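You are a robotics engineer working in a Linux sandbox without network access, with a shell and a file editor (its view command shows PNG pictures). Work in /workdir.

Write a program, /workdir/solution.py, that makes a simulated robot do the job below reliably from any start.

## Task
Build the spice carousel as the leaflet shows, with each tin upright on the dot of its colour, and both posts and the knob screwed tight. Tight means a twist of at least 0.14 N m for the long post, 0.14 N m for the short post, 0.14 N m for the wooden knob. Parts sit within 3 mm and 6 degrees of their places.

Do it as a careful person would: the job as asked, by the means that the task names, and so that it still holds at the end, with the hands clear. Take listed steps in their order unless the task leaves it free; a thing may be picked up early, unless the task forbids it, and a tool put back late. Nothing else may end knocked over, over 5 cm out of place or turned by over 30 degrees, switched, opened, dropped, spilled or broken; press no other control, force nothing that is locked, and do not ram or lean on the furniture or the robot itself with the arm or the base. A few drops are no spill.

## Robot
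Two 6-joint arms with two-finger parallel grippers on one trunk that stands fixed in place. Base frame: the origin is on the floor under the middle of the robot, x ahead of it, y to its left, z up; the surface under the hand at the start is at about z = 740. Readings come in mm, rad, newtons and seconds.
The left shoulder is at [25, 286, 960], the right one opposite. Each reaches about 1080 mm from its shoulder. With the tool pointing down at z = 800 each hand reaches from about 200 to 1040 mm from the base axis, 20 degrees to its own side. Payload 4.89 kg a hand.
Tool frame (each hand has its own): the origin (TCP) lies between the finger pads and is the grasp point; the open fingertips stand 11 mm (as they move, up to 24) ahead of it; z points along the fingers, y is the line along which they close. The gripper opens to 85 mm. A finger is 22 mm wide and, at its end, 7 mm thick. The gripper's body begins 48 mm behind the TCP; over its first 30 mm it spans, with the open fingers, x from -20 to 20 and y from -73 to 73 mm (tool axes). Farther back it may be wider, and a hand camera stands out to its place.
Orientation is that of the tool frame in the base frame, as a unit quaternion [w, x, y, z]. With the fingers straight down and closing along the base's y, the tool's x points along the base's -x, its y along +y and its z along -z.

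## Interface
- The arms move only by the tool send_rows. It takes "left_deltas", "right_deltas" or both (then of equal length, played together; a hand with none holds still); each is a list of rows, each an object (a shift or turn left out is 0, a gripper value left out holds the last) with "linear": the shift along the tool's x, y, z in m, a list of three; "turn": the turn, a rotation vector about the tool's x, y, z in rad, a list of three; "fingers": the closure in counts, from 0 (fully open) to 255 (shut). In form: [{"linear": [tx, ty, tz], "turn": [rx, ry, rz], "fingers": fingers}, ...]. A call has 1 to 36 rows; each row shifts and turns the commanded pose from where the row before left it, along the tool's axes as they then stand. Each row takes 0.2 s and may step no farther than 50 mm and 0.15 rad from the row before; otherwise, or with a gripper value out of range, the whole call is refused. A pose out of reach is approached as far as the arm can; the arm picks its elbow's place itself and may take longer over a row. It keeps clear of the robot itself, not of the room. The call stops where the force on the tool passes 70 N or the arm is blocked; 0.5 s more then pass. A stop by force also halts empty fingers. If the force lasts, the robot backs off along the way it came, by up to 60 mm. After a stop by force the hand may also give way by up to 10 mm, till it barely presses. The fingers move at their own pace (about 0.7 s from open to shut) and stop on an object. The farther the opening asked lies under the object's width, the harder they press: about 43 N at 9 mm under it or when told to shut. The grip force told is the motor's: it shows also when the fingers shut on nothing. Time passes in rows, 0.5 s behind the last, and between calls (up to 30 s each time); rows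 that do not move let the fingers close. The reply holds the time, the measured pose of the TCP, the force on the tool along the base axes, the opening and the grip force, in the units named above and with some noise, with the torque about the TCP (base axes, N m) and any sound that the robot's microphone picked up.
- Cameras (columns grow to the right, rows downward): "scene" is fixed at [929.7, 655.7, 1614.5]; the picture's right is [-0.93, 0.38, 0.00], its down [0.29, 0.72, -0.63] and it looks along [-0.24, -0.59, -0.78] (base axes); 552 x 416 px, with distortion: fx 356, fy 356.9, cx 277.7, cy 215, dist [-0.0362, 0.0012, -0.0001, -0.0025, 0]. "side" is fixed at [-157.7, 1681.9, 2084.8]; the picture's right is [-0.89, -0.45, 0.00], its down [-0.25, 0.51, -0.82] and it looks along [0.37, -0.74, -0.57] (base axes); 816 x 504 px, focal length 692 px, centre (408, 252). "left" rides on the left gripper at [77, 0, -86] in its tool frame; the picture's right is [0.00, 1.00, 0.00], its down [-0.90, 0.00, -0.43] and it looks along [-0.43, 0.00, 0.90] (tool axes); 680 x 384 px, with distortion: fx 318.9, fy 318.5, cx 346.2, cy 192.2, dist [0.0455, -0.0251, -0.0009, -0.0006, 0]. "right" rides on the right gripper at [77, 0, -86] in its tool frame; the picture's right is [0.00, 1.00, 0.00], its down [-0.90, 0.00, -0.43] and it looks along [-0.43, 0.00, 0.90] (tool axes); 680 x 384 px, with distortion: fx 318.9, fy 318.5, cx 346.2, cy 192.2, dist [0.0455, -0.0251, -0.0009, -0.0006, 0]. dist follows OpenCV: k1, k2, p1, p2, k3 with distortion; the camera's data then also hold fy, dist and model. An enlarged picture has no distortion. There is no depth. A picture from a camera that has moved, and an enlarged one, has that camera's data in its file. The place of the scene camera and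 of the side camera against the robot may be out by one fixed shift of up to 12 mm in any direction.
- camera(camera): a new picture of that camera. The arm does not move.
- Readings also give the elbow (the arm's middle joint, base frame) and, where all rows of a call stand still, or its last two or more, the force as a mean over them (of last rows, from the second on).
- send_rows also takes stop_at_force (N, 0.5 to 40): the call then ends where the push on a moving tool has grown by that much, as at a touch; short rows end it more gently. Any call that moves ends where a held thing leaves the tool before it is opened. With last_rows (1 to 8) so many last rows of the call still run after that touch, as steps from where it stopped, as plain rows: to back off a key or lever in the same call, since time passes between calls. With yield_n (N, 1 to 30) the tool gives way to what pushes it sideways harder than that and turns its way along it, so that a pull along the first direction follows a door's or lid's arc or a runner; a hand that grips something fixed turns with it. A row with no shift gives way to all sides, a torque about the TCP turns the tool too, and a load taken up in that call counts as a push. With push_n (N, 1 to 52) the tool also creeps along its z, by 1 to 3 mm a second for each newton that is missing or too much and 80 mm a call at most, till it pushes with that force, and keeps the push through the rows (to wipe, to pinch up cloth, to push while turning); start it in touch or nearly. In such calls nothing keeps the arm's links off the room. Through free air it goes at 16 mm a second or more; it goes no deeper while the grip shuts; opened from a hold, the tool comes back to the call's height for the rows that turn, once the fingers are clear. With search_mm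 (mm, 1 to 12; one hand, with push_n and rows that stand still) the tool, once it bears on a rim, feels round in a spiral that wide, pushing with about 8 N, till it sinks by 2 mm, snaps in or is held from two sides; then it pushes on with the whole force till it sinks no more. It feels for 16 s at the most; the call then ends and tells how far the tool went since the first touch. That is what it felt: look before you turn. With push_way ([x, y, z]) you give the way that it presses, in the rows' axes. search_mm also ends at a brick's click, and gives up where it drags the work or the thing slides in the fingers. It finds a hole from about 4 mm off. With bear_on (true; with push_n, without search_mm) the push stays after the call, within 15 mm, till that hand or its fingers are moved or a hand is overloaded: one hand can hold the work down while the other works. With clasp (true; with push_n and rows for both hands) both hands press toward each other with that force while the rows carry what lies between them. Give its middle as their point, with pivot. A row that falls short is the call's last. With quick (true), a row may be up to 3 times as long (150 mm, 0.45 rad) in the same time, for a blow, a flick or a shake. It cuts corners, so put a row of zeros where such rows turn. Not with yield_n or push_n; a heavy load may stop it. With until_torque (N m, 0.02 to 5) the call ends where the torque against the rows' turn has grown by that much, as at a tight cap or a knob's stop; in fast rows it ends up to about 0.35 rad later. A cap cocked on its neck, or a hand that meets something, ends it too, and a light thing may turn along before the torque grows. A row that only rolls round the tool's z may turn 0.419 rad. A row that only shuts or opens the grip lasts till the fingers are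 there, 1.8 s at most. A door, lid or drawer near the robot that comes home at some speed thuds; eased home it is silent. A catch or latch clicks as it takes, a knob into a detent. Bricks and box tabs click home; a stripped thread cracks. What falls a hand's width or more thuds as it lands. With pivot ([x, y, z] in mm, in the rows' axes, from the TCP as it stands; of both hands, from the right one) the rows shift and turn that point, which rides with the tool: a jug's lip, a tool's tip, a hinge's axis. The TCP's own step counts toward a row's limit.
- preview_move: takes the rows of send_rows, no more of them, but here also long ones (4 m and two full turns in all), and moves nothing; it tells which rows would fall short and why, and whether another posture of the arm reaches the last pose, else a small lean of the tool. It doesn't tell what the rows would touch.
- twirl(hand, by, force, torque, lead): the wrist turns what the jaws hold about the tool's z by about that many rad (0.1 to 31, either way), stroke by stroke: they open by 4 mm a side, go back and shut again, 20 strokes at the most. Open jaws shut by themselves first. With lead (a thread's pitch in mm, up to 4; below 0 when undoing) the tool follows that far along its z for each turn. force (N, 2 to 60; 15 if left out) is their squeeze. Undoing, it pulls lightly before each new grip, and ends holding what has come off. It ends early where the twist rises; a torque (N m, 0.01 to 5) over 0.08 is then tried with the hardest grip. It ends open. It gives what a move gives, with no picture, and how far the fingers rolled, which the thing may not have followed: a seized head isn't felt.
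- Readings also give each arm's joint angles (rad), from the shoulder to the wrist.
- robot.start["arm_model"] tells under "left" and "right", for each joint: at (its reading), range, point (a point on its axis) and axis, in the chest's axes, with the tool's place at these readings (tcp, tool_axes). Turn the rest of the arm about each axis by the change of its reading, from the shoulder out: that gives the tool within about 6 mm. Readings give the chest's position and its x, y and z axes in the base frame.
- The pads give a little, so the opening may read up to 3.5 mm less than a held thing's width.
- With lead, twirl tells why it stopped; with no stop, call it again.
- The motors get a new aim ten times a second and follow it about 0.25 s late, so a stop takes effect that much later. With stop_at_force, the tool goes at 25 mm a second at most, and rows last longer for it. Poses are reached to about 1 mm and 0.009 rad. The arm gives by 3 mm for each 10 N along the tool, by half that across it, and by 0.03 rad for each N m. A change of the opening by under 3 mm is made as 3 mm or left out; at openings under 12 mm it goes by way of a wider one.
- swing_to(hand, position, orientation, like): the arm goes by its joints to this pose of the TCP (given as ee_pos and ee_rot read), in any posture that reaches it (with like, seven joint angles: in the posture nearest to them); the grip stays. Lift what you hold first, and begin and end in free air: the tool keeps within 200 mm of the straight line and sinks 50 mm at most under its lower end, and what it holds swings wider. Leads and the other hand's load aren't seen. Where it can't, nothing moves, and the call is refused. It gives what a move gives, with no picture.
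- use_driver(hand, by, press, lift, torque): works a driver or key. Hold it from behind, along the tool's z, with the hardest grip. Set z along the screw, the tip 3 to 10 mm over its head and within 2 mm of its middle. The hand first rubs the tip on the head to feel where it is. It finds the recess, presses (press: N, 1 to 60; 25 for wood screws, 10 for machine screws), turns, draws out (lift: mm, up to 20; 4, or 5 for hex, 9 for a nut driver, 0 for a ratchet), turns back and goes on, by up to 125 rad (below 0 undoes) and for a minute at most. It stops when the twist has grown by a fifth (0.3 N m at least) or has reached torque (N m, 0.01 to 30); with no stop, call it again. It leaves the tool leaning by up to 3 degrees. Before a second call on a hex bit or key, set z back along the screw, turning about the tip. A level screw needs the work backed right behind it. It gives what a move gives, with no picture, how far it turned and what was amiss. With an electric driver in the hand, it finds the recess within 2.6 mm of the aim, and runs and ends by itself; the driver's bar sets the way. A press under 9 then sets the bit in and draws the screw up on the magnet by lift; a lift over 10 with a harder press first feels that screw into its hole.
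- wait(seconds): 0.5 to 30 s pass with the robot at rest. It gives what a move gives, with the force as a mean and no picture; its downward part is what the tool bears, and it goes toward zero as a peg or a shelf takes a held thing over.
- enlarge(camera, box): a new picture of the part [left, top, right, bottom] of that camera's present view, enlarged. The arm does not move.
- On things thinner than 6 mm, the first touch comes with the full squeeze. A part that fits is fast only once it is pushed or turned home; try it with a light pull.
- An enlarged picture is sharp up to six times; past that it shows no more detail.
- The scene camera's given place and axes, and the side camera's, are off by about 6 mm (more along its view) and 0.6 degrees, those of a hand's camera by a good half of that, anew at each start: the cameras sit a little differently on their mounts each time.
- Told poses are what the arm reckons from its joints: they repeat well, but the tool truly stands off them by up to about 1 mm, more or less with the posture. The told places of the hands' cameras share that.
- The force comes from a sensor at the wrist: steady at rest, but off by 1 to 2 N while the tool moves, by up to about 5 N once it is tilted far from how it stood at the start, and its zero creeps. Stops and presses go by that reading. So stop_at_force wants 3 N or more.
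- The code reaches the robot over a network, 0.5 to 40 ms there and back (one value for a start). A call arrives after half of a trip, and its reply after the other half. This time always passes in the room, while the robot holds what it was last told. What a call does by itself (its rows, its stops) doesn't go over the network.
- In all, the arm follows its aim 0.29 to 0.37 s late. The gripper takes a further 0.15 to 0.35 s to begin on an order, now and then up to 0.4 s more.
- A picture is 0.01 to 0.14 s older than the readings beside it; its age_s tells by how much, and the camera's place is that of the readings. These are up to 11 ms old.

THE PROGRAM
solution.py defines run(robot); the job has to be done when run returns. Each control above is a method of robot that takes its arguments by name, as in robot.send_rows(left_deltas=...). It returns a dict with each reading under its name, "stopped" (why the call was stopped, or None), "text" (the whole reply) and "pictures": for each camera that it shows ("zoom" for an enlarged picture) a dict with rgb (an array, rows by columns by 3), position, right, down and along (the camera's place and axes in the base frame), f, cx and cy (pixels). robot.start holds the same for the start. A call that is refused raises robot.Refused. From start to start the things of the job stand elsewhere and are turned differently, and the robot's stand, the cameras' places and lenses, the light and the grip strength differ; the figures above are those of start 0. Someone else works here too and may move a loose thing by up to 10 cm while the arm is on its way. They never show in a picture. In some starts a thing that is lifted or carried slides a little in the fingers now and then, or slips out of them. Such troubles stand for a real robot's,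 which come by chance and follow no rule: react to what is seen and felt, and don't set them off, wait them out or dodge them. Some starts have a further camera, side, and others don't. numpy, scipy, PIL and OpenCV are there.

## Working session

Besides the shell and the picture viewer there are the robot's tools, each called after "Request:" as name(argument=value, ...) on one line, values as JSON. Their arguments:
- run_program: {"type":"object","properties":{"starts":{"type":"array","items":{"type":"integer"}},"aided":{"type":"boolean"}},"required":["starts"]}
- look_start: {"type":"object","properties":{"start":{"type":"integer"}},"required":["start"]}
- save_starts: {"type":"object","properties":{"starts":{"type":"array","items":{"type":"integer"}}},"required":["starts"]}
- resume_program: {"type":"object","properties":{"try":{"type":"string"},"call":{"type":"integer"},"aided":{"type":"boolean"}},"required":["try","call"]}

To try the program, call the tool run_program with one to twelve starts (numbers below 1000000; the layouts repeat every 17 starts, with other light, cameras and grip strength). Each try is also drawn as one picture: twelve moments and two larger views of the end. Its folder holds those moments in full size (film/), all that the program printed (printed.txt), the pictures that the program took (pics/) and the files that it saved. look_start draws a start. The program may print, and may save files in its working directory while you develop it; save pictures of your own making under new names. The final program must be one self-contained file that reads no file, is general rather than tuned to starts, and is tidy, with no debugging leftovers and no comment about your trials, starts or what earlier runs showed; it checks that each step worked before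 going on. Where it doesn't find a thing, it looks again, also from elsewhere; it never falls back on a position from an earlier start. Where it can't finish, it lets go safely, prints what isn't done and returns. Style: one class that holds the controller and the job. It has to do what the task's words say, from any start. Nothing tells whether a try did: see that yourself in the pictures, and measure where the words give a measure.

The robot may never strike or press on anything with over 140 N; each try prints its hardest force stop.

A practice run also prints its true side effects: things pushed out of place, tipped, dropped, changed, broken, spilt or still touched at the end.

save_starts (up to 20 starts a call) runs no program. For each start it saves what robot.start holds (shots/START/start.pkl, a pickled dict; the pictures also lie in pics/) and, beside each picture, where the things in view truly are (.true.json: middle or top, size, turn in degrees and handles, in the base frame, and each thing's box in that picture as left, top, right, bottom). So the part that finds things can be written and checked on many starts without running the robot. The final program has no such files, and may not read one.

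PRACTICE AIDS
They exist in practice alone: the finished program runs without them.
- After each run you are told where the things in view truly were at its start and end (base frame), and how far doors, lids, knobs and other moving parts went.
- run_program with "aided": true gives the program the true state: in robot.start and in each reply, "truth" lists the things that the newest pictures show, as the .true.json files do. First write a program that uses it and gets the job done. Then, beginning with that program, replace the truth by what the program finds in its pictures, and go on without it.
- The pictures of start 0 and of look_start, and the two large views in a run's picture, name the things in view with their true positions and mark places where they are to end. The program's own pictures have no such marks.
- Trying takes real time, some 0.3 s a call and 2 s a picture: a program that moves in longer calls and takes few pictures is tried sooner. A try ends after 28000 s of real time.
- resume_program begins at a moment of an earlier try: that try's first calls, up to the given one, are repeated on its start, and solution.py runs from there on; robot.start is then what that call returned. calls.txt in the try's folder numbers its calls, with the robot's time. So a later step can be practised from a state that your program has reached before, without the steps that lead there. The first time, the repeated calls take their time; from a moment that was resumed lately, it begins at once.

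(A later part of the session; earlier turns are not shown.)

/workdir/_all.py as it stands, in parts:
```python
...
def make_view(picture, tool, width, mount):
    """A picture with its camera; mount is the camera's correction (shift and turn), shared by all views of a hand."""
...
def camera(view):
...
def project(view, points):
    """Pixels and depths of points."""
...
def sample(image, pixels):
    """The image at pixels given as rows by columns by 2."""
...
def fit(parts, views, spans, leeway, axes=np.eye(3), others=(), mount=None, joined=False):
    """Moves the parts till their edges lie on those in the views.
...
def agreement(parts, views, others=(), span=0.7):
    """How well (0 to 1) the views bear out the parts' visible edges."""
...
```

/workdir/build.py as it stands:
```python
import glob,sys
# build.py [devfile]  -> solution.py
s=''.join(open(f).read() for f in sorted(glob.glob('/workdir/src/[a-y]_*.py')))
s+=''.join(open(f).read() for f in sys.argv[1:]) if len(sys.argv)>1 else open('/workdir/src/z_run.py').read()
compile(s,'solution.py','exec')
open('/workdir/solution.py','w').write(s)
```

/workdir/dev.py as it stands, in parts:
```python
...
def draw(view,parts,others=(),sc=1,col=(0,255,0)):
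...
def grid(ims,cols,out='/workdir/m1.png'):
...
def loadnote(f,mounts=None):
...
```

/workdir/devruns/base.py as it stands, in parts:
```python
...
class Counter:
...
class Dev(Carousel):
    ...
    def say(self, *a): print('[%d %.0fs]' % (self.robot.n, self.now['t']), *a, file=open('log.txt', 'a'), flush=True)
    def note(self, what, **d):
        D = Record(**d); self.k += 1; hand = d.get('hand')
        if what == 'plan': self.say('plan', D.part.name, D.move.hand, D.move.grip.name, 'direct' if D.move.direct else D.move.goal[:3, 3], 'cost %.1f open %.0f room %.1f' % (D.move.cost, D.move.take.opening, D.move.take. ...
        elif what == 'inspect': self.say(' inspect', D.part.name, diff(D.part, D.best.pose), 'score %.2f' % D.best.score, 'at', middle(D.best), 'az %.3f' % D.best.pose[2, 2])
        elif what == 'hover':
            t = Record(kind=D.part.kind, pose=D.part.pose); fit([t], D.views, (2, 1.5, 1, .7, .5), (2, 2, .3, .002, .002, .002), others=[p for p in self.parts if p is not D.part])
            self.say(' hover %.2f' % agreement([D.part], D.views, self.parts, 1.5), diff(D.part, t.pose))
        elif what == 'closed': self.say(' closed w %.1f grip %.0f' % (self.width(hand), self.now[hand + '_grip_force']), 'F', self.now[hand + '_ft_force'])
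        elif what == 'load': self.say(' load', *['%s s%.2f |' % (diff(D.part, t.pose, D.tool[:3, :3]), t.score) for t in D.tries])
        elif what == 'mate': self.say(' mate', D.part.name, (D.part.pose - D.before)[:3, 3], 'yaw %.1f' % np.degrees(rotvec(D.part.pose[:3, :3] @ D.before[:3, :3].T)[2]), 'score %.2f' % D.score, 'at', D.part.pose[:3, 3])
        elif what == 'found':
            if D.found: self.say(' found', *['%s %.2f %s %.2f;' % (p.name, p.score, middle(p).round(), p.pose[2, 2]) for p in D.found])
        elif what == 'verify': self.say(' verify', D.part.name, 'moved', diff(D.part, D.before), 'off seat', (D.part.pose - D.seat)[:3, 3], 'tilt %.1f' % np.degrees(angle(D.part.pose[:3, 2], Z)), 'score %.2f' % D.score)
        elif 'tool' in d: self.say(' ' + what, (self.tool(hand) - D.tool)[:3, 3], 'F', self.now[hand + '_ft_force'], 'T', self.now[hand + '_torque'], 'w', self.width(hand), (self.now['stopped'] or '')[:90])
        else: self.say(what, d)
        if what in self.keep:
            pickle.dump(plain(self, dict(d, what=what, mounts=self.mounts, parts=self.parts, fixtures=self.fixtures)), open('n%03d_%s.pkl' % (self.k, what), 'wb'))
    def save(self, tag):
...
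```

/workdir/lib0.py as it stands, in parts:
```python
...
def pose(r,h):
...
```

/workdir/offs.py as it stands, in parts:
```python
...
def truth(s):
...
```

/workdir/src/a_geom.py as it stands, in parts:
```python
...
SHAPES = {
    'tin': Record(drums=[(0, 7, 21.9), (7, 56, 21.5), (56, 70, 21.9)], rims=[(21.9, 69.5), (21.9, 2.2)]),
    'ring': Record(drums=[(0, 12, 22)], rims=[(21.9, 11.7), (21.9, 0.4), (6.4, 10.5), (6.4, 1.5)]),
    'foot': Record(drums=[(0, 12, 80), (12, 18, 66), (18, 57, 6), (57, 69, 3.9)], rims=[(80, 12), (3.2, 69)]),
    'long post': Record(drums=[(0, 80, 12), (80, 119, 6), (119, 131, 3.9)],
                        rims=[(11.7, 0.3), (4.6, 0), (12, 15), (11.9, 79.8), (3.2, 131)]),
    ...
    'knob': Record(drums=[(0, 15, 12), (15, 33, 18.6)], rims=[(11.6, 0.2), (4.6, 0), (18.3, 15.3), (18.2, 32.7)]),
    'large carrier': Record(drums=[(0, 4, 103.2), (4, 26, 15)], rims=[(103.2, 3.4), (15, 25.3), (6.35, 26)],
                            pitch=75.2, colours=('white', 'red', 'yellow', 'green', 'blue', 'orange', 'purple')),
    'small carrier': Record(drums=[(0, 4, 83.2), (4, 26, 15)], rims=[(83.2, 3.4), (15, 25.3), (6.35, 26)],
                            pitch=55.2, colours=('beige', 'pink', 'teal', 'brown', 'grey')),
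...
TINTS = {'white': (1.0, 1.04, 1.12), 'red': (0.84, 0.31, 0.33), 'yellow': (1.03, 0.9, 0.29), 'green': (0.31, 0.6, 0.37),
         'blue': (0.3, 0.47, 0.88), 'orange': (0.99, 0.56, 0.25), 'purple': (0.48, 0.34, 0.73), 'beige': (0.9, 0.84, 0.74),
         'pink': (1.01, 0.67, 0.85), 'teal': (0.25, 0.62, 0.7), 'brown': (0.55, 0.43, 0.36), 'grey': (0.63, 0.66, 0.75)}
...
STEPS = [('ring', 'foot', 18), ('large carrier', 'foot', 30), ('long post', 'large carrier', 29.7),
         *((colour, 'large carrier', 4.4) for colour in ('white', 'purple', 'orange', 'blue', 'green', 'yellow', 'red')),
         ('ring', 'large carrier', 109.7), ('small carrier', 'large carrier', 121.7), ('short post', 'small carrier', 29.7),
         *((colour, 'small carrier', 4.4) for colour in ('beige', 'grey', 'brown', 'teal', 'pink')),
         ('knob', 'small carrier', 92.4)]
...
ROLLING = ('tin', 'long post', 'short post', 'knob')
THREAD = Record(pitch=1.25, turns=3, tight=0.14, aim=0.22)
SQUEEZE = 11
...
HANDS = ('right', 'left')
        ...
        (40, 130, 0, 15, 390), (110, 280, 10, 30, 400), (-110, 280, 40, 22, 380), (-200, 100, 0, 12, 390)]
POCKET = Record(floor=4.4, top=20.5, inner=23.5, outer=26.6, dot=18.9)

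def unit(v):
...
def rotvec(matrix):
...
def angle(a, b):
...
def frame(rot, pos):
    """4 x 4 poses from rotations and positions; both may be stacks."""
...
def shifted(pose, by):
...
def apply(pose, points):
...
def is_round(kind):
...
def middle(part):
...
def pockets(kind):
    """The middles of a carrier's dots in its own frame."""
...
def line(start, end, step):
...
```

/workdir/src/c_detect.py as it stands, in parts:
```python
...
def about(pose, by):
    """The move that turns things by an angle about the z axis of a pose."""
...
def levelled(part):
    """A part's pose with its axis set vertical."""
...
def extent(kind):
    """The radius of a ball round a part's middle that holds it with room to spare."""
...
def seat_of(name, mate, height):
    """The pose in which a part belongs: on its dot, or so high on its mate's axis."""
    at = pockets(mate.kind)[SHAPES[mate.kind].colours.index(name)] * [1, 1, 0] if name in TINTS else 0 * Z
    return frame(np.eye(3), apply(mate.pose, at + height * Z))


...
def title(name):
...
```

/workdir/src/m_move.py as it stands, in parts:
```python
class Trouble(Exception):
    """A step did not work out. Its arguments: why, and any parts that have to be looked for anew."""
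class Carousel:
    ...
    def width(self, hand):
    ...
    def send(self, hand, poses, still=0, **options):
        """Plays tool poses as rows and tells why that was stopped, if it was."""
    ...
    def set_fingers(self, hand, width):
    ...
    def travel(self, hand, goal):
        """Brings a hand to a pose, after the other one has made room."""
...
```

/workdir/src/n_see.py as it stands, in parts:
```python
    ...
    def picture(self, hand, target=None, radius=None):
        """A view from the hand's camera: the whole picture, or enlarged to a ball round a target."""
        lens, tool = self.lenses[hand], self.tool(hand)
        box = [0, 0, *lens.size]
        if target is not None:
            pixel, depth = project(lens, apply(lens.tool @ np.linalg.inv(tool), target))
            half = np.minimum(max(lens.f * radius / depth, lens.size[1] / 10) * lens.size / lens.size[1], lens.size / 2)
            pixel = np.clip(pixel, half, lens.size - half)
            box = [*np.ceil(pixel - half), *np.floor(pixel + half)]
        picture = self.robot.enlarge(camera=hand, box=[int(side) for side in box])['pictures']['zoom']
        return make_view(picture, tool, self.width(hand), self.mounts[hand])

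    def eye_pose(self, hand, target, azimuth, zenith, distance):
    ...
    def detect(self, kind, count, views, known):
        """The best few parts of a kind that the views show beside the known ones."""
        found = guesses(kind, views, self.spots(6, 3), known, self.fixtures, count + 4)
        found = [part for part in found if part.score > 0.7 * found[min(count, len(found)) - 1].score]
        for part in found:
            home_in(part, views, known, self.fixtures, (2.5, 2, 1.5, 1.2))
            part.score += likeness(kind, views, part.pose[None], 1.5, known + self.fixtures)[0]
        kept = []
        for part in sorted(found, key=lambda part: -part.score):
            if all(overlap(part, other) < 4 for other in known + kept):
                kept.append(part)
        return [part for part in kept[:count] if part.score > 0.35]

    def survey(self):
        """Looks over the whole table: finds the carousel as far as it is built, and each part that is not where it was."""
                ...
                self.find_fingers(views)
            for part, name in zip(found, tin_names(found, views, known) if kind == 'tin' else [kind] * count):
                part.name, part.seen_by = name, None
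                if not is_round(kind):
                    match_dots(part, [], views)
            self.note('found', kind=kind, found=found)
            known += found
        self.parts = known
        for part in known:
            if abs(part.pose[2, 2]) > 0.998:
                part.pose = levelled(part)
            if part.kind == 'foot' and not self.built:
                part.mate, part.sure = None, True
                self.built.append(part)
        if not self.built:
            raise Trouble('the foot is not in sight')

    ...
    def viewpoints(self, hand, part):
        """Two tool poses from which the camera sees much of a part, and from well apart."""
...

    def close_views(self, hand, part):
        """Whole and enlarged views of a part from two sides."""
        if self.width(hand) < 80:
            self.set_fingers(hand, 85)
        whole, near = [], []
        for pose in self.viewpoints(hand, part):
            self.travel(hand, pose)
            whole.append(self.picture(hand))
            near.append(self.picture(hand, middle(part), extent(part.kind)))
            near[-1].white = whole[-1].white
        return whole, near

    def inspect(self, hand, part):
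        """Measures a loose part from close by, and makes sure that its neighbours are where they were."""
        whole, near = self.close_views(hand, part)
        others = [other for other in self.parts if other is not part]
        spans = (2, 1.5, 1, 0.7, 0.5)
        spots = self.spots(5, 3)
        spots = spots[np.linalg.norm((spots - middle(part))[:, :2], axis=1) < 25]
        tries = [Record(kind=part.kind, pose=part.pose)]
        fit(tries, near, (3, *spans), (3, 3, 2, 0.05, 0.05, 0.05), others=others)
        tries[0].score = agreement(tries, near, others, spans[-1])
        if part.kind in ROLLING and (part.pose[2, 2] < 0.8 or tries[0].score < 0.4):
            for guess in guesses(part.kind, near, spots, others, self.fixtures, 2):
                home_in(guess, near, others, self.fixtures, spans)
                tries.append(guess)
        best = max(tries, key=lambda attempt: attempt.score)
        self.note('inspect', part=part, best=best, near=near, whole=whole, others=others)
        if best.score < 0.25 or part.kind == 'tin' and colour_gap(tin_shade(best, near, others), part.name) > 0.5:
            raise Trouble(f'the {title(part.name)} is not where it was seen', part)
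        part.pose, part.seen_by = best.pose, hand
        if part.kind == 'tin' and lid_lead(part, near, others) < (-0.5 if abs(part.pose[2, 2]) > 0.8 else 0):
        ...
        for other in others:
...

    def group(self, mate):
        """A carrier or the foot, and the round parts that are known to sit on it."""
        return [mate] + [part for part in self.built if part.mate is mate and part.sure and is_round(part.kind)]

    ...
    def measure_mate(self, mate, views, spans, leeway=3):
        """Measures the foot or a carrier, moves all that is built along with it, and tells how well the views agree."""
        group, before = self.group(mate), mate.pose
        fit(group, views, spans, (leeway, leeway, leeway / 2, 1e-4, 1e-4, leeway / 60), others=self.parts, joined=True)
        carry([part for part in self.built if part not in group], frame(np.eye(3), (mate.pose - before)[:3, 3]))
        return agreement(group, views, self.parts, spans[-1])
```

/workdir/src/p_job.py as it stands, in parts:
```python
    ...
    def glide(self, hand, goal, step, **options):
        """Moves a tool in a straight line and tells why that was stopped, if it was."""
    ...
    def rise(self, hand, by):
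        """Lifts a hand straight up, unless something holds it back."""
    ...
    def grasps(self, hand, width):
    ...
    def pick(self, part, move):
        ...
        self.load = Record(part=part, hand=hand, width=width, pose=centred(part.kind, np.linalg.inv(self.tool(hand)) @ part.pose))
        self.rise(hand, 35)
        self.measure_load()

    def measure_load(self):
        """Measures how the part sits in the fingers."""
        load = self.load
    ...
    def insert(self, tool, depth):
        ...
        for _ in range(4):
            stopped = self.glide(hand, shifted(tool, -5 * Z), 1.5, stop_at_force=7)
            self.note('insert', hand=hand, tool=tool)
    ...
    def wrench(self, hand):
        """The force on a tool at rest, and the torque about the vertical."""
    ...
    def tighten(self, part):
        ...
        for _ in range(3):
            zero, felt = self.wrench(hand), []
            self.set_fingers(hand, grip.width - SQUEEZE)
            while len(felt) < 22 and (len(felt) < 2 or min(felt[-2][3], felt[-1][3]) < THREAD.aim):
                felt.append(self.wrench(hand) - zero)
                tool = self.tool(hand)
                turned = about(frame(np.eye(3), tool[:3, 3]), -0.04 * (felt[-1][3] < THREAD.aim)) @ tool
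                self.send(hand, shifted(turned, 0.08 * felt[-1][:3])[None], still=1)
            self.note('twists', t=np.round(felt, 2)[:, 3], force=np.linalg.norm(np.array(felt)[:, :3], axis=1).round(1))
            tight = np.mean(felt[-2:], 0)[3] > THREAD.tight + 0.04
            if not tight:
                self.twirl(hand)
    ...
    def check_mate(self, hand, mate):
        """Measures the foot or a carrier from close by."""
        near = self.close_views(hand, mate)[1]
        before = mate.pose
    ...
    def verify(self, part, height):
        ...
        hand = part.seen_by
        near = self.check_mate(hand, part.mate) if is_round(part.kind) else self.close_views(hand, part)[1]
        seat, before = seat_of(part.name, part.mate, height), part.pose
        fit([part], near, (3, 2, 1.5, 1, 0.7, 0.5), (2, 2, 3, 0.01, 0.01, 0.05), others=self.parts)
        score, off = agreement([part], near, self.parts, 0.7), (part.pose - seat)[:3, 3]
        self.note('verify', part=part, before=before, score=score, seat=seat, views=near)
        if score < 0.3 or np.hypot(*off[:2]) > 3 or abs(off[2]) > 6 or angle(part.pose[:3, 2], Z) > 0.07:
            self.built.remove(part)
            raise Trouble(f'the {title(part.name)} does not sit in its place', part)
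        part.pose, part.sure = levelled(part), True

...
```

View /workdir/start0/pics/000_scene.png

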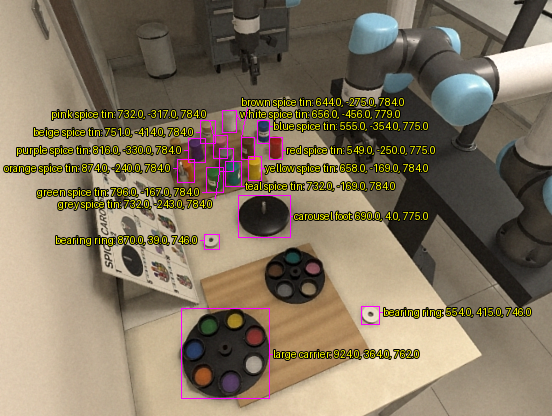

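```bash
cd /workdir && export OMP_NUM_THREADS=1 OPENBLAS_NUM_THREADS=1 && ls runs/019_start0/ | grep verify | tr '\n' ' ' && cat > t11.py <<'E'
from dev import *
import sys
for f in sorted(glob.glob('runs/019_start0/n*_verify.pkl')):
    d=loadnote(f); parts=d.parts
    part=[p for p in parts if p.name==d.part.name and np.allclose(p.pose,d.part.pose)][0]
    if part.kind!='tin': continue
    ck='large carrier' if part.name in SHAPES['large carrier'].colours else 'small carrier'
    c=[p for p in parts if p.kind==ck][0]
    tins=[p for p in parts if p.kind=='tin' and p is not part and p.name in SHAPES[ck].colours and np.linalg.norm((p.pose-c.pose)[:2,3])<85]
    b=c.pose
    fit([c]+tins,d.views,(3,2,1.5,1,.7,.5),(1.5,1.5,1,.015,.015,.05),others=parts,joined=True)
    s1=agreement([c]+tins,d.views,parts,.5)
    seat=c.pose@frame(np.eye(3),pockets(ck)[SHAPES[ck].colours.index(part.name)]*[1,1,0]+4*Z)
    fit([part],d.views,(3,2,1.5,1,.7,.5),(2,2,3,.02,.02,.05),others=parts)
    print(part.name,'carrier moved',(c.pose-b)[:3,3],'axis',np.degrees(c.pose[:2,2]),'yaw %.1f'%np.degrees(rotvec(c.pose[:3,:3]@b[:3,:3].T)[2]),'s %.2f'%s1,'| tin off',(part.pose-seat)[:3,3],'axis',np.degrees(part.pose[:2,2]),'s %.2f'%agreement([part],d.views,parts,.5), 'dir',unit((part.pose-c.pose)[:2,3]))
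    if part.name in('beige','grey','red'): grid([draw(v,[c,part]+tins,parts) for v in d.views],2,'m_%s.png'%part.name)
E
python t11.py
```

```text
n020_verify.pkl n030_verify.pkl n044_verify.pkl n124_verify.pkl n173_verify.pkl n184_verify.pkl n230_verify.pkl n241_verify.pkl n253_verify.pkl n265_verify.pkl n277_verify.pkl n287_verify.pkl n311_verify.pkl n324_verify.pkl n335_verify.pkl white carrier moved [ 0.01 -0.12 -0.03] axis [0.03 0.16] yaw -0.0 s 0.76 | tin off [0.56 0.19 0.01] axis [-0.01 -0.75] s 0.63 dir [-0.14  0.99]
purple carrier moved [-0.23 -0.62  0.25] axis [0.94 2.27] yaw -0.3 s 0.73 | tin off [ 1.32  1.59 -0.01] axis [0.17 1.54] s 0.73 dir [0.68 0.73]
orange carrier moved [-0.36 -0.21  0.69] axis [1.23 1.04] yaw 0.1 s 0.67 | tin off [ 1.96  0.79 -1.59] axis [0.79 1.52] s 0.73 dir [ 1.   -0.07]
blue carrier moved [-0.31 -0.04  0.68] axis [ 1.25 -0.01] yaw 0.4 s 0.64 | tin off [ 0.82  0.76 -0.86] axis [0.94 0.57] s 0.67 dir [ 0.53 -0.85]
green carrier moved [ 0.02 -0.02 -0.03] axis [-0.9  -0.32] yaw -0.5 s 0.59 | tin off [2.15 0.27 0.26] axis [-0.64  0.42] s 0.67 dir [-0.33 -0.95]
yellow carrier moved [-0.2  -0.1   0.48] axis [-0.75 -0.27] yaw -0.3 s 0.53 | tin off [ 1.04 -1.    0.06] axis [0.83 0.21] s 0.68 dir [-0.94 -0.34]
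red carrier moved [0.16 0.19 0.35] axis [-0.41 -0.35] yaw 0.0 s 0.53 | tin off [-1.31  1.26 -0.42] axis [ 0.84 -0.53] s 0.63 dir [-0.83  0.55]
beige carrier moved [-0.05 -0.33  0.59] axis [-0.27  2.54] yaw -0.3 s 0.73 | tin off [0.17 2.4  0.07] axis [0.05 1.43] s 0.61 dir [-0.14  0.99]
grey carrier moved [-0.32 -0.49  0.4 ] axis [1.35 0.85] yaw 1.0 s 0.61 | tin off [ 0.89  1.88 -1.03] axis [0.62 1.63] s 0.68 dir [0.89 0.46]
```

View /workdir/m_beige.png

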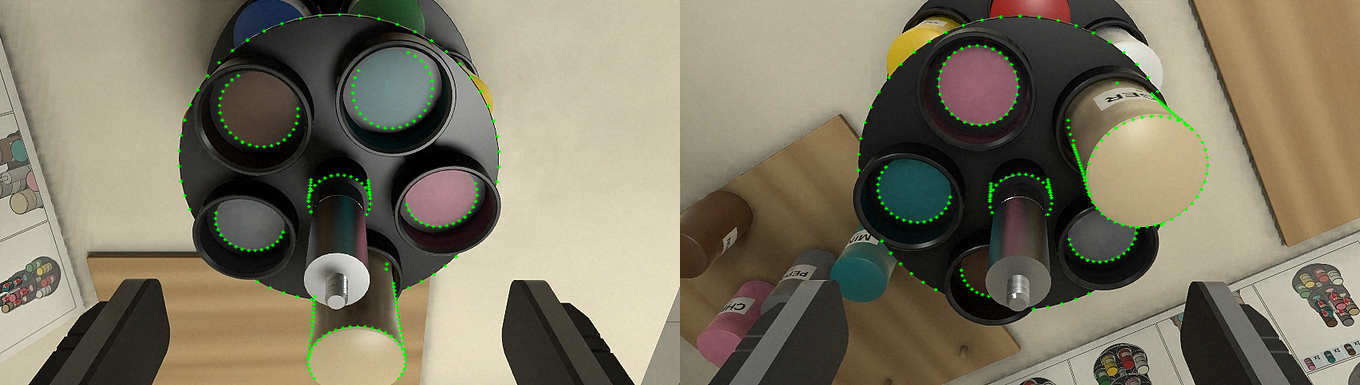

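```bash
cd /workdir && ls runs/019_start0 | grep -v -E "^n[0-9]|state" ; ls runs; tail -30 runs/019_start0/printed.txt | cut -c1-200
```

```text
calls.txt
film
film.png
log.txt
pics
printed.txt
solution.py
002_start0
003_start0
004_start0
004_start1
004_start2
004_start3
004_start4
004_start5
004_start6
004_start7
004_start8
005_start10
005_start11
005_start12
005_start13
005_start14
005_start15
005_start16
005_start9
006_start1
007_start1
008_start1
009_start2
009_start4
010_start17
010_start18
010_start22
010_start23
010_start24
010_start27
010_start29
010_start30
010_start31
010_start32
010_start33
011_start0
012_start0
013_start0
014_start0
015_start0
016_start0
017_start0
018_start0
019_start0
```

```bash
cd /workdir && head -30 alltruth.txt | cut -c1-200; cat offs.py | head -30; ls shots | tr '\n' ' '
```

```text
== 0 ['scene', 'right', 'left', 'side'] [537.7, 157.9, 1067.4] [593.9, -374.4, 998.2] [-0.1, -0.1, 960.1] {'scene': ((416, 552, 3), 356.0), 'right': ((384, 680, 3), 318.9), 'left': ((384, 680, 3), 318
    bearing ring [554.0, 415.0, 746.0] [44.0, 44.0, 12.0] 172.0 0 [740.0, 752.0] 
    bearing ring [870.0, 39.0, 746.0] [44.0, 44.0, 12.0] -153.0 0 [740.0, 752.0] 
    beige spice tin [751.0, -414.0, 784.0]  129.0 0 [749.0, 819.0] 
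    blue spice tin [555.0, -354.0, 775.0]  165.0 0 [740.0, 810.0] 
    brown spice tin [644.0, -275.0, 784.0]  91.0 0 [749.0, 819.0] 
    carousel foot [690.0, 4.0, 775.0] [160.0, 160.0, 69.0] -131.0 0 [740.0, 809.0] 
    green spice tin [796.0, -167.0, 784.0]  110.0 0 [749.0, 819.0] 
    grey spice tin [732.0, -243.0, 784.0]  -90.0 0 [749.0, 819.0] 
    large carrier [924.0, 364.0, 762.0] [206.0, 206.0, 26.0] -86.0 0 [749.0, 775.0] 
    orange spice tin [874.0, -240.0, 784.0]  128.0 0 [749.0, 819.0] 
    pink spice tin [732.0, -317.0, 784.0]  -90.0 0 [749.0, 819.0] 
    purple spice tin [816.0, -330.0, 784.0]  6.0 0 [749.0, 819.0] 
    red spice tin [549.0, -250.0, 775.0]  27.0 0 [740.0, 810.0] 
    teal spice tin [732.0, -169.0, 784.0]  -90.0 0 [749.0, 819.0] 
    white spice tin [656.0, -456.0, 779.0]  -56.0 13 [738.0, 820.0] 
    yellow spice tin [658.0, -169.0, 784.0]  -90.0 0 [749.0, 819.0] 
== 1 ['scene', 'right', 'left', 'side'] [645.0, 385.4, 1067.6] [554.2, -85.5, 1041.0] [0.0, 0.0, 960.1] {'scene': ((416, 552, 3), 548.5), 'right': ((384, 680, 3), 318.9), 'left': ((384, 680, 3), 318.9
    bearing ring [507.0, 534.0, 746.0] [44.0, 44.0, 12.0] -169.0 0 [740.0, 752.0] 
    bearing ring [797.0, 389.0, 755.0] [44.0, 44.0, 12.0] 85.0 0 [749.0, 761.0] 
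    beige spice tin [756.0, -191.0, 784.0]  -90.0 0 [749.0, 819.0] 
    blue spice tin [470.0, -189.0, 775.0]  176.0 0 [740.0, 810.0] 
    brown spice tin [500.0, -15.0, 775.0]  24.0 0 [740.0, 810.0] 
    carousel foot [769.0, 199.0, 775.0] [160.0, 160.0, 69.0] -152.0 0 [740.0, 809.0] 
    green spice tin [756.0, 31.0, 784.0]  -90.0 0 [749.0, 819.0] 
    grey spice tin [682.0, -43.0, 784.0]  -90.0 0 [749.0, 819.0] 
    large carrier [786.0, 578.0, 762.0] [206.0, 206.0, 26.0] -90.0 0 [749.0, 775.0] 
    orange spice tin [756.0, -117.0, 784.0]  -90.0 0 [749.0, 819.0] 
    pink spice tin [682.0, -117.0, 784.0]  -90.0 0 [749.0, 819.0] 
    purple spice tin [756.0, -43.0, 784.0]  -90.0 0 [749.0, 819.0] 
import json,glob,pickle,numpy as np
def truth(s):
    T={}
    for f in glob.glob(f'/workdir/shots/{s}/pics/*.true.json'):
        for t in json.load(open(f))['things']: T[(t['name'],tuple(t['centre']))]=t
    return list(T.values())
home={'yellow':(658,-169),'teal':(732,-169),'green':(806,-169),'grey':(732,-243),'pink':(732,-317),'purple':(806,-243),'orange':(806,-317)}
if __name__=='__main__':
  O={}
  for s in range(17):
    d=np.array([np.array(t['centre'][:2])-home[t['name'].split()[0]] for t in truth(s) if t['name'].split()[0] in home and t['yaw']==-90])
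    O[s]=tuple(int(v) for v in np.median(d,0))
  print(O)
0 1 10 11 12 13 14 15 16 2 3 4 5 6 7 8 9 
```

```bash
cd /workdir && python - <<'E'
from offs import *
print(truth(4)[0])
for s in range(17):
    print(s,[(t['name'].split()[0],t['centre'][2],t.get('tilt')) for t in truth(s) if 'tin' in t['name'] and t.get('tilt',0)>5 or 'tin' not in t['name'] and t.get('tilt',0)>2])
E
```

```text
{'name': 'carousel foot', 'centre': [628.0, 160.0, 775.0], 'size': [160.0, 160.0, 69.0], 'yaw': -53.0, 'tilt': 0, 'foot_top_z': [740.0, 809.0], 'box': [216, 75, 341, 197]}
0 [('white', 779.0, 13)]
1 [('white', 762.0, 90)]
2 [('white', 762.0, 90), ('bearing', 752.0, 16)]
3 [('purple', 762.0, 90), ('brown', 762.0, 90), ('beige', 762.0, 90)]
4 [('grey', 762.0, 90)]
5 [('white', 762.0, 90), ('pink', 762.0, 90)]
6 [('beige', 762.0, 90)]
7 [('white', 762.0, 90), ('pink', 762.0, 90)]
8 [('red', 762.0, 90)]
9 [('purple', 762.0, 90), ('brown', 762.0, 90), ('grey', 762.0, 90)]
10 [('white', 762.0, 90)]
11 [('beige', 762.0, 90)]
12 [('white', 762.0, 90), ('pink', 762.0, 90)]
13 []
14 [('red', 762.0, 90), ('white', 762.0, 90)]
15 [('white', 762.0, 90), ('brown', 762.0, 90), ('beige', 762.0, 90)]
16 [('orange', 762.0, 90), ('white', 762.0, 90), ('beige', 762.0, 90)]
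```

```bash
cd /workdir && python - <<'E'
import re
def sub(f,a,b,n=1):
    s=open(f).read(); assert s.count(a)>=1,(f,a); open(f,'w').write(s.replace(a,b) if n==0 else s.replace(a,b,n))
g='src/a_geom.py'
sub(g,"'large carrier', 4.4)","'large carrier', 4)");sub(g,"'small carrier', 4.4)","'small carrier', 4)")
sub(g,"('short post', 'small carrier', 29.7)","('short post', 'small carrier', 28.4)");sub(g,"92.4)]","91)]")
sub(g,"floor=4.4","floor=4.0");sub(g,"tight=0.14, aim=0.22","aim=0.2")
sub('src/c_detect.py','''    at = pockets(mate.kind)[SHAPES[mate.kind].colours.index(name)] * [1, 1, 0] if name in TINTS else 0 * Z
    return frame(np.eye(3), apply(mate.pose, at + height * Z))''','''    at = pockets(mate.kind)[SHAPES[mate.kind].colours.index(name)] * [1, 1, 0] if name in TINTS else 0 * Z
    return frame(np.eye(3), apply(mate.pose, at) + height * Z)''')
n='src/n_see.py'
sub(n,'''        return make_view(picture, tool, self.width(hand), self.mounts[hand])
''','''        view = make_view(picture, tool, self.width(hand), self.mounts[hand])
        view.white = lens.white = view.white if target is None else lens.white
        return view
''')
sub(n,"if part.score > 0.35]","if part.score > (0.55 if kind == 'tin' else 0.35)]")
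sub(n,'''    def close_views(self, hand, part):
        """Whole and enlarged views of a part from two sides."""
        if self.width(hand) < 80:
            self.set_fingers(hand, 85)
        whole, near = [], []
        for pose in self.viewpoints(hand, part):
            self.travel(hand, pose)
            whole.append(self.picture(hand))
            near.append(self.picture(hand, middle(part), extent(part.kind)))
            near[-1].white = whole[-1].white
        return whole, near
''','''    def close_views(self, hand, part, whole=False):
        """Enlarged views of a part from two sides, each after a whole view if that is asked."""
        if self.width(hand) < 80:
            self.set_fingers(hand, 85)
        views = []
        for pose in self.viewpoints(hand, part):
            self.travel(hand, pose)
            views += [self.picture(hand)] if whole else []
            views.append(self.picture(hand, middle(part), extent(part.kind)))
        return views
''')
sub(n,"        whole, near = self.close_views(hand, part)\n","        views = self.close_views(hand, part, whole=True)\n        whole, near = views[::2], views[1::2]\n")
sub(n,"best.score < 0.25 or","best.score < 0.33 or")
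sub(n,'''        """A carrier or the foot, and the round parts that are known to sit on it."""
        return [mate] + [part for part in self.built if part.mate is mate and part.sure and is_round(part.kind)]''','''        """A carrier or the foot, and the tins that have been measured on it."""
        return [mate] + [part for part in self.built if part.mate is mate and part.sure and part.kind == 'tin']''')
sub(n,'''        group, before = self.group(mate), mate.pose
        fit(group, views, spans, (leeway, leeway, leeway / 2, 1e-4, 1e-4, leeway / 60), others=self.parts, joined=True)''','''        group, before = self.group(mate), mate.pose
        tilt = leeway / 250 if any(part.mate is mate and part.kind == 'tin' for part in self.built) else 1e-4
        fit(group, views, spans, (leeway, leeway, leeway / 2, tilt, tilt, leeway / 60), others=self.parts, joined=True)''')
sub(n,'''        for part in known:
            if abs(part.pose[2, 2]) > 0.998:''','''        for part in known:
            if abs(part.pose[2, 2]) > 0.998 and part not in self.built:''')
p='src/p_job.py'
sub(p,"stopped = self.glide(hand, shifted(tool, -5 * Z), 1.5, stop_at_force=7)","stopped = self.glide(hand, shifted(tool, -9 * Z), 1.5, stop_at_force=5)")
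sub(p,"self.close_views(hand, mate)[1]","self.close_views(hand, mate)");sub(p,"self.close_views(hand, part)[1]","self.close_views(hand, part)")
sub(p,'''            while len(felt) < 22 and (len(felt) < 2 or min(felt[-2][3], felt[-1][3]) < THREAD.aim):
                felt.append(self.wrench(hand) - zero)
                tool = self.tool(hand)
                turned = about(frame(np.eye(3), tool[:3, 3]), -0.04 * (felt[-1][3] < THREAD.aim)) @ tool
                self.send(hand, shifted(turned, 0.08 * felt[-1][:3])[None], still=1)
            self.note('twists', t=np.round(felt, 2)[:, 3], force=np.linalg.norm(np.array(felt)[:, :3], axis=1).round(1))
            tight = np.mean(felt[-2:], 0)[3] > THREAD.tight + 0.04
''','''            tight = False
            while len(felt) < 26 and not tight:
                tool = self.tool(hand)
                turned = about(frame(np.eye(3), tool[:3, 3]), -0.03) @ tool
                self.send(hand, shifted(turned, 0.08 * felt[-1][:3])[None], still=1)
                felt.append(self.wrench(hand) - zero)
                tight = felt[-1][3] + felt[-2][3] > 2 * THREAD.aim or felt[-1][3] > 1.4 * THREAD.aim
            self.note('twists', t=np.round(felt, 2)[:, 3], force=np.linalg.norm(np.array(felt)[:, :3], axis=1).max().round(1))
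''')
sub(p,"zero, felt = self.wrench(hand), []","zero, felt = self.wrench(hand), [np.zeros(4)]")
sub(p,'''        if score < 0.3 or np.hypot(*off[:2]) > 3 or abs(off[2]) > 6 or angle(part.pose[:3, 2], Z) > 0.07:
            self.built.remove(part)
            raise Trouble(f'the {title(part.name)} does not sit in its place', part)
        part.pose, part.sure = levelled(part), True''','''        if score < 0.3 or np.hypot(*off[:2]) > 6 or abs(off[2]) > 6 or angle(part.pose[:3, 2], Z) > 0.1:
            self.built.remove(part)
            raise Trouble(f'the {title(part.name)} does not sit in its place')
        part.pose, part.sure = part.pose if part.kind == 'tin' else levelled(part), True''')
sub(p,"(2, 2, 3, 0.01, 0.01, 0.05), others=self.parts)\n        score, off","(2, 2, 3, 0.02, 0.02, 0.05), others=self.parts)\n        score, off")
sub(p,'''        self.rise(hand, 35)
        self.measure_load()

    def measure_load''','''        self.rise(hand, 35)
        if not self.grasps(hand, width):
            raise Trouble(f'the {title(part.name)} has slipped out of the fingers')

    def measure_load''')
E
cat > devruns/r4.py <<'E'
def run(robot):
    c = Dev(Counter(robot)); t = time.time()
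    try:
        c.survey(); c.save('0')
        for p in c.parts:
            if p.kind == 'tin' and abs(p.pose[2, 2]) < 0.8:
                hand = min(HANDS, key=lambda h: np.linalg.norm(c.arms[h].base - middle(p)))
                c.inspect(hand, p)
    except Exception: c.say(traceback.format_exc())
    c.say('done', time.time() - t, time.process_time())
E
python build.py devruns/base.py devruns/r4.py
```

```text
(no output)
```

Request:
run_program(starts=[3,9,16,15])

```text
start 3: the program ran to its end; ended at 156 s after 66 calls; force stops 0; side effects: none; picture: runs/020_start3/film.png
truly, at the start (base frame, mm): carousel foot middle [598.0, 168.0, 775.0], turned 125.0 degrees; bearing ring middle [776.0, 206.0, 746.0], turned -58.0 degrees; red spice tin middle [445.0, -54.0, 775.0], turned -107.0 degrees; yellow spice tin middle [558.0, -19.0, 784.0], turned -90.0 degrees; green spice tin middle [706.0, -19.0, 784.0], turned -90.0 degrees; blue spice tin middle [470.0, -233.0, 775.0], turned 167.0 degrees; orange spice tin middle [716.0, -104.0, 784.0], turned -67.0 degrees; purple spice tin middle [881.0, -202.0, 762.0], turned 94.0 degrees; white spice tin middle [620.0, -274.0, 784.0], turned 6.0 degrees; large carrier middle [736.0, 528.0, 762.0], turned -90.0 degrees; bearing ring middle [346.0, 455.0, 746.0], turned -138.0 degrees; pink spice tin middle [632.0, -167.0, 784.0], turned -90.0 degrees; teal spice tin middle [632.0, -19.0, 784.0], turned -90.0 degrees; brown spice tin middle [535.0, -340.0, 762.0], turned 176.0 degrees; grey spice tin middle [645.0, -91.0, 784.0], turned 83.0 degrees; beige spice tin middle [725.0, -336.0, 762.0], turned -178.0 degrees
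truly, at the end (base frame, mm): carousel foot middle [598.0, 168.0, 775.0], turned 125.0 degrees; bearing ring middle [776.0, 206.0, 746.0], turned -58.0 degrees; red spice tin middle [445.0, -54.0, 775.0], turned -107.0 degrees; yellow spice tin middle [558.0, -19.0, 784.0], turned -90.0 degrees; green spice tin middle [706.0, -19.0, 784.0], turned -90.0 degrees; blue spice tin middle [470.0, -233.0, 775.0], turned 167.0 degrees; orange spice tin middle [716.0, -104.0, 784.0], turned -67.0 degrees; purple spice tin middle [881.0, -202.0, 762.0], turned 94.0 degrees; white spice tin middle [620.0, -274.0, 784.0], turned 6.0 degrees; large carrier middle [736.0, 528.0, 762.0], turned -90.0 degrees; bearing ring middle [346.0, 455.0, 746.0], turned -138.0 degrees; pink spice tin middle [632.0, -167.0, 784.0], turned -90.0 degrees; teal spice tin middle [632.0, -19.0, 784.0], turned -90.0 degrees; brown spice tin middle [535.0, -340.0, 762.0], turned 176.0 degrees; grey spice tin middle [645.0, -91.0, 784.0], turned 83.0 degrees; beige spice tin middle [725.0, -336.0, 762.0], turned -178.0 degrees

start 9: the program ran to its end; ended at 160 s after 66 calls; force stops 0; side effects: none; picture: runs/020_start9/film.png
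truly, at the start (base frame, mm): carousel foot middle [663.0, 153.0, 775.0], turned 155.0 degrees; bearing ring middle [814.0, 361.0, 755.0], turned -104.0 degrees; red spice tin middle [608.0, -93.0, 784.0], turned -90.0 degrees; yellow spice tin middle [608.0, -19.0, 784.0], turned -90.0 degrees; green spice tin middle [756.0, -19.0, 784.0], turned -90.0 degrees; blue spice tin middle [517.0, -37.0, 775.0], turned 129.0 degrees; orange spice tin middle [676.0, -169.0, 784.0], turned -70.0 degrees; purple spice tin middle [852.0, -337.0, 762.0], turned 5.0 degrees; white spice tin middle [679.0, -69.0, 784.0], turned 139.0 degrees; large carrier middle [786.0, 528.0, 762.0], turned -90.0 degrees; bearing ring middle [401.0, 448.0, 746.0], turned -40.0 degrees; pink spice tin middle [757.0, -92.0, 784.0], turned -159.0 degrees; teal spice tin middle [691.0, 9.0, 784.0], turned 7.0 degrees; brown spice tin middle [499.0, -239.0, 762.0], turned -80.0 degrees; grey spice tin middle [607.0, -354.0, 762.0], turned -177.0 degrees; beige spice tin middle [773.0, -233.0, 784.0], turned -150.0 degrees
truly, at the end (base frame, mm): carousel foot middle [663.0, 153.0, 775.0], turned 155.0 degrees; bearing ring middle [814.0, 361.0, 755.0], turned -104.0 degrees; red spice tin middle [608.0, -93.0, 784.0], turned -90.0 degrees; yellow spice tin middle [608.0, -19.0, 784.0], turned -90.0 degrees; green spice tin middle [756.0, -19.0, 784.0], turned -90.0 degrees; blue spice tin middle [517.0, -37.0, 775.0], turned 129.0 degrees; orange spice tin middle [676.0, -169.0, 784.0], turned -70.0 degrees; purple spice tin middle [852.0, -337.0, 762.0], turned 5.0 degrees; white spice tin middle [679.0, -69.0, 784.0], turned 139.0 degrees; large carrier middle [786.0, 528.0, 762.0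], turned -90.0 degrees; bearing ring middle [401.0, 448.0, 746.0], turned -40.0 degrees; pink spice tin middle [757.0, -92.0, 784.0], turned -159.0 degrees; teal spice tin middle [691.0, 9.0, 784.0], turned 7.0 degrees; brown spice tin middle [499.0, -239.0, 762.0], turned -80.0 degrees; grey spice tin middle [607.0, -354.0, 762.0], turned -177.0 degrees; beige spice tin middle [773.0, -233.0, 784.0], turned -150.0 degrees

start 16: the program ran to its end; ended at 157 s after 66 calls; force stops 0; side effects: none; picture: runs/020_start16/film.png
truly, at the start (base frame, mm): carousel foot middle [595.0, 50.0, 775.0], turned 52.0 degrees; bearing ring middle [788.0, 45.0, 746.0], turned 97.0 degrees; red spice tin middle [378.0, -274.0, 775.0], turned -149.0 degrees; yellow spice tin middle [531.0, -116.0, 784.0], turned 92.0 degrees; green spice tin middle [706.0, -119.0, 784.0], turned -90.0 degrees; blue spice tin middle [346.0, -162.0, 775.0], turned 39.0 degrees; orange spice tin middle [551.0, -448.0, 762.0], turned 177.0 degrees; purple spice tin middle [706.0, -193.0, 784.0], turned -90.0 degrees; white spice tin middle [806.0, -439.0, 762.0], turned -176.0 degrees; large carrier middle [819.0, 452.0, 762.0], turned -167.0 degrees; bearing ring middle [614.0, 485.0, 755.0], turned 170.0 degrees; pink spice tin middle [632.0, -267.0, 784.0], turned -90.0 degrees; teal spice tin middle [632.0, -119.0, 784.0], turned -90.0 degrees; brown spice tin middle [558.0, -292.0, 784.0], turned 13.0 degrees; grey spice tin middle [632.0, -193.0, 784.0], turned -90.0 degrees; beige spice tin middle [628.0, -438.0, 762.0], turned 178.0 degrees
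truly, at the end (base frame, mm): carousel foot middle [595.0, 50.0, 775.0], turned 52.0 degrees; bearing ring middle [788.0, 45.0, 746.0], turned 97.0 degrees; red spice tin middle [378.0, -274.0, 775.0], turned -149.0 degrees; yellow spice tin middle [531.0, -116.0, 784.0], turned 92.0 degrees; green spice tin middle [706.0, -119.0, 784.0], turned -90.0 degrees; blue spice tin middle [346.0, -162.0, 775.0], turned 39.0 degrees; orange spice tin middle [551.0, -448.0, 762.0], turned 177.0 degrees; purple spice tin middle [706.0, -193.0, 784.0], turned -90.0 degrees; white spice tin middle [806.0, -439.0, 762.0], turned -176.0 degrees; large carrier middle [819.0, 452.0, 762.0], turned -167.0 degrees; bearing ring middle [614.0, 485.0, 755.0], turned 170.0 degrees; pink spice tin middle [632.0, -267.0, 784.0], turned -90.0 degrees; teal spice tin middle [632.0, -119.0, 784.0], turned -90.0 degrees; brown spice tin middle [558.0, -292.0, 784.0], turned 13.0 degrees; grey spice tin middle [632.0, -193.0, 784.0], turned -90.0 degrees; beige spice tin middle [628.0, -438.0, 762.0], turned 178.0 degrees

start 15: the program ran to its end; ended at 157 s after 66 calls; force stops 0; side effects: none; picture: runs/020_start15/film.png
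truly, at the start (base frame, mm): carousel foot middle [878.0, 224.0, 775.0], turned 18.0 degrees; bearing ring middle [897.0, 417.0, 755.0], turned -79.0 degrees; red spice tin middle [576.0, 5.0, 775.0], turned -21.0 degrees; yellow spice tin middle [708.0, 31.0, 784.0], turned -90.0 degrees; green spice tin middle [856.0, 31.0, 784.0], turned -90.0 degrees; blue spice tin middle [565.0, -125.0, 775.0], turned -144.0 degrees; orange spice tin middle [849.0, -132.0, 784.0], turned 95.0 degrees; purple spice tin middle [856.0, -43.0, 784.0], turned -90.0 degrees; white spice tin middle [781.0, -295.0, 762.0], turned 1.0 degrees; large carrier middle [886.0, 578.0, 762.0], turned -90.0 degrees; bearing ring middle [530.0, 478.0, 746.0], turned 51.0 degrees; pink spice tin middle [782.0, -117.0, 784.0], turned -90.0 degrees; teal spice tin middle [786.0, 58.0, 784.0], turned 47.0 degrees; brown spice tin middle [618.0, -216.0, 762.0], turned 89.0 degrees; grey spice tin middle [782.0, -43.0, 784.0], turned -90.0 degrees; beige spice tin middle [986.0, -302.0, 762.0], turned 12.0 degrees
truly, at the end (base frame, mm): carousel foot middle [878.0, 224.0, 775.0], turned 18.0 degrees; bearing ring middle [897.0, 417.0, 755.0], turned -79.0 degrees; red spice tin middle [576.0, 5.0, 775.0], turned -21.0 degrees; yellow spice tin middle [708.0, 31.0, 784.0], turned -90.0 degrees; green spice tin middle [856.0, 31.0, 784.0], turned -90.0 degrees; blue spice tin middle [565.0, -125.0, 775.0], turned -144.0 degrees; orange spice tin middle [849.0, -132.0, 784.0], turned 95.0 degrees; purple spice tin middle [856.0, -43.0, 784.0], turned -90.0 degrees; white spice tin middle [781.0, -295.0, 762.0], turned 1.0 degrees; large carrier middle [886.0, 578.0, 762.0], turned -90.0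 degrees; bearing ring middle [530.0, 478.0, 746.0], turned 51.0 degrees; pink spice tin middle [782.0, -117.0, 784.0], turned -90.0 degrees; teal spice tin middle [786.0, 58.0, 784.0], turned 47.0 degrees; brown spice tin middle [618.0, -216.0, 762.0], turned 89.0 degrees; grey spice tin middle [782.0, -43.0, 784.0], turned -90.0 degrees; beige spice tin middle [986.0, -302.0, 762.0], turned 12.0 degrees
```

```bash
cd /workdir; for d in runs/020_*; do echo == $d; grep -v -E "stayed|saved" $d/log.txt | cut -c1-420; done
```

```text
== runs/020_start15
[47 92s]  found large carrier 1.20 [885. 577. 762.] 1.00;
[47 92s]  found small carrier 1.19 [748. 431. 762.] 1.00;
[47 92s]  found foot 1.04 [876. 224. 776.] 1.00;
[47 92s]  found red 1.36 [574.   5. 775.] 1.00; teal 1.25 [784.  58. 784.] 1.00; yellow 1.24 [707.  30. 784.] 1.00; blue 1.22 [ 564. -125.  776.] 1.00; pink 1.14 [ 781. -115.  785.] 1.00; purple 1.12 [854. -43. 785.] 1.00; orange 1.08 [ 847. -131.  784.] 1.00; beige 1.07 [ 985. -301.  762.] 0.04; green 1.07 [854.  31. 784.] 1.00; grey 1.05 [780. -43. 784.] 1.00; white 1.00 [ 781. -293.  762.] 0.05; brown 0.93 [ 618. 
[47 92s]  found ring 1.24 [528. 476. 746.] 1.00; ring 1.22 [895. 416. 755.] 1.00;
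[47 92s]  found long post 0.76 [937.  21. 816.] 1.00;
[47 92s]  found knob 0.98 [934. -51. 766.] 1.00;
[47 92s]  found short post 0.89 [ 940. -126.  763.] 0.00;
[54 138s]  inspect beige [ 1.  -0.   0.5] 2.3deg score 0.68 at [ 985.64 -300.94  762.27] az 0.000
[60 148s]  inspect white [-0.1 -1.7  0.9] 175.8deg score 0.53 at [ 780.85 -294.55  763.36] az 0.023
[66 157s]  inspect brown [-1.1  0.  -2.1] 1.1deg score 0.69 at [ 617.31 -214.96  762.48] az -0.027
[66 157s] done 173.4835648536682 52.300703627
== runs/020_start16
[47 92s]  found large carrier 1.12 [819. 453. 763.] 1.00;
[47 92s]  found small carrier 1.22 [583. 300. 763.] 1.00;
[47 92s]  found foot 1.07 [595.  50. 773.] 1.00;
[47 92s]  found blue 1.21 [ 345. -161.  773.] 1.00; yellow 1.19 [ 530. -115.  783.] 1.00; teal 1.18 [ 631. -118.  783.] 1.00; purple 1.13 [ 705. -192.  783.] 1.00; red 1.13 [ 377. -273.  773.] 1.00; green 1.12 [ 705. -118.  783.] 1.00; pink 1.11 [ 631. -266.  783.] 1.00; orange 1.11 [ 551. -447.  760.] 0.04; white 1.09 [ 806. -437.  761.] 0.04; brown 1.07 [ 558. -291.  783.] 1.00; beige 1.04 [ 628. -436.  761.] 0.05;
[47 92s]  found ring 1.37 [613. 486. 754.] 1.00; ring 1.17 [787.  46. 745.] 1.00;
[47 92s]  found long post 0.74 [ 788. -129.  816.] 1.00;
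[47 92s]  found knob 0.94 [ 806. -311.  764.] 1.00;
[47 92s]  found short post 0.78 [ 778. -244.  760.] -0.01;
[54 137s]  inspect orange [-0.7  0.4  1.8] 3.1deg score 0.72 at [ 550.43 -446.43  761.89] az -0.016
[60 147s]  inspect white [0.1 0.  0.7] 2.1deg score 0.64 at [ 806.18 -437.28  762.01] az 0.007
[66 157s]  inspect beige [-0.3 -0.6  0.5] 1.5deg score 0.60 at [ 628.15 -436.68  761.7 ] az 0.023
[66 157s] done 171.77792501449585 52.656038696
== runs/020_start3
[47 91s]  found large carrier 1.23 [737. 530. 762.] 1.00;
[47 91s]  found small carrier 1.12 [507. 394. 762.] 0.99;
[47 91s]  found foot 1.13 [599. 169. 774.] 1.00;
[47 91s]  found yellow 1.29 [558. -18. 784.] 1.00; purple 1.27 [ 882. -201.  761.] -0.04; pink 1.25 [ 632. -167.  784.] 1.00; white 1.24 [ 620. -274.  783.] 1.00; teal 1.23 [632. -18. 783.] 1.00; red 1.22 [445. -53. 774.] 1.00; green 1.22 [706. -18. 783.] 1.00; blue 1.21 [ 470. -232.  774.] 1.00; orange 1.20 [ 716. -103.  783.] 1.00; beige 1.13 [ 725. -334.  762.] 0.04; grey 1.10 [645. -90. 783.] 1.00; brown 1.09 [ 5
[47 91s]  found ring 1.27 [346. 456. 745.] 1.00; ring 1.23 [776. 207. 745.] 1.00;
[47 91s]  found long post 0.79 [789. -29. 816.] 1.00;
[47 91s]  found knob 1.05 [ 763. -271.  764.] 1.00;
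[47 91s]  found short post 0.67 [ 730. -168.  761.] -0.03;
[54 137s]  inspect purple [-0.4 -0.7  0.8] 177.1deg score 0.75 at [ 881.38 -201.82  761.62] az -0.005
[60 146s]  inspect beige [-0.1 -0.2  1. ] 4.3deg score 0.69 at [ 724.89 -334.54  762.9 ] az -0.028
[66 156s]  inspect brown [0.  0.9 0.2] 177.8deg score 0.68 at [ 535.51 -339.47  761.7 ] az -0.002
[66 156s] done 171.09759092330933 51.579576491
== runs/020_start9
[47 93s]  found large carrier 1.18 [785. 527. 763.] 1.00;
[47 93s]  found small carrier 1.19 [648. 381. 763.] 1.00;
[47 93s]  found foot 1.10 [662. 153. 775.] 1.00;
[47 93s]  found blue 1.29 [516. -37. 774.] 1.00; white 1.23 [678. -69. 784.] 1.00; orange 1.21 [ 676. -169.  783.] 1.00; teal 1.21 [690.   9. 783.] 1.00; beige 1.19 [ 772. -233.  784.] 1.00; purple 1.14 [ 852. -337.  760.] 0.04; yellow 1.14 [608. -19. 784.] 1.00; red 1.14 [607. -93. 784.] 1.00; brown 1.09 [ 499. -239.  761.] -0.02; pink 1.08 [756. -92. 784.] 1.00; green 1.06 [755. -19. 783.] 1.00; grey 0.97 [ 607. -3
[47 93s]  found ring 1.30 [813. 360. 755.] 1.00; ring 1.25 [401. 447. 746.] 1.00;
[47 93s]  found long post 0.69 [837. -29. 816.] 1.00;
[47 93s]  found knob 0.98 [ 870. -184.  765.] 1.00;
[47 93s]  found short post 0.69 [ 811. -172.  761.] 0.02;
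[54 140s]  inspect purple [-0.5  0.3  1.4] 4.4deg score 0.62 at [ 851.98 -336.64  761.39] az -0.034
[60 150s]  inspect brown [0.4 0.  0.9] 1.6deg score 0.67 at [ 499.11 -238.66  762.3 ] az -0.003
[66 160s]  inspect grey [-0.2  0.4  0.9] 2.9deg score 0.64 at [ 606.34 -352.7   761.49] az -0.010
[66 160s] done 165.60257983207703 47.599051079
```

```bash
cd /workdir && export OMP_NUM_THREADS=1 OPENBLAS_NUM_THREADS=1
cat > t12.py <<'E'
from dev import *
ims=[]
for f in sorted(glob.glob('runs/020_*/n*_inspect.pkl')):
    d=loadnote(f); t=d.best
    for v in d.near:
        eye=camera(v)[:3,3]; ax=t.pose[:3,2]; o=t.pose[:3,3]
        to=eye-middle(t); to=unit(to-ax*(to@ax)); side=np.cross(ax,to)
        zs=np.arange(-8,78,.3); an=np.arange(-1.35,1.35,.014)
        pts=o+zs[None,:,None]*ax+21.6*(np.cos(an)[:,None,None]*to+np.sin(an)[:,None,None]*side)
        im=np.clip(sample(v.rgb,project(v,pts)[0])[:,:,::-1]*1.2,0,255).astype(np.uint8).copy()
        for z in (0,14,56,70): x=int((z+8)/.3); cv2.line(im,(x,0),(x,6),(0,255,0),1)
        cv2.putText(im,f[9:16]+d.part.name+' %d'%np.degrees(angle(eye-middle(t),ax)),(2,188),0,.45,(0,255,255))
        ims.append(im)
grid(ims,6)
E
python t12.py
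```

```text
(no output)
```

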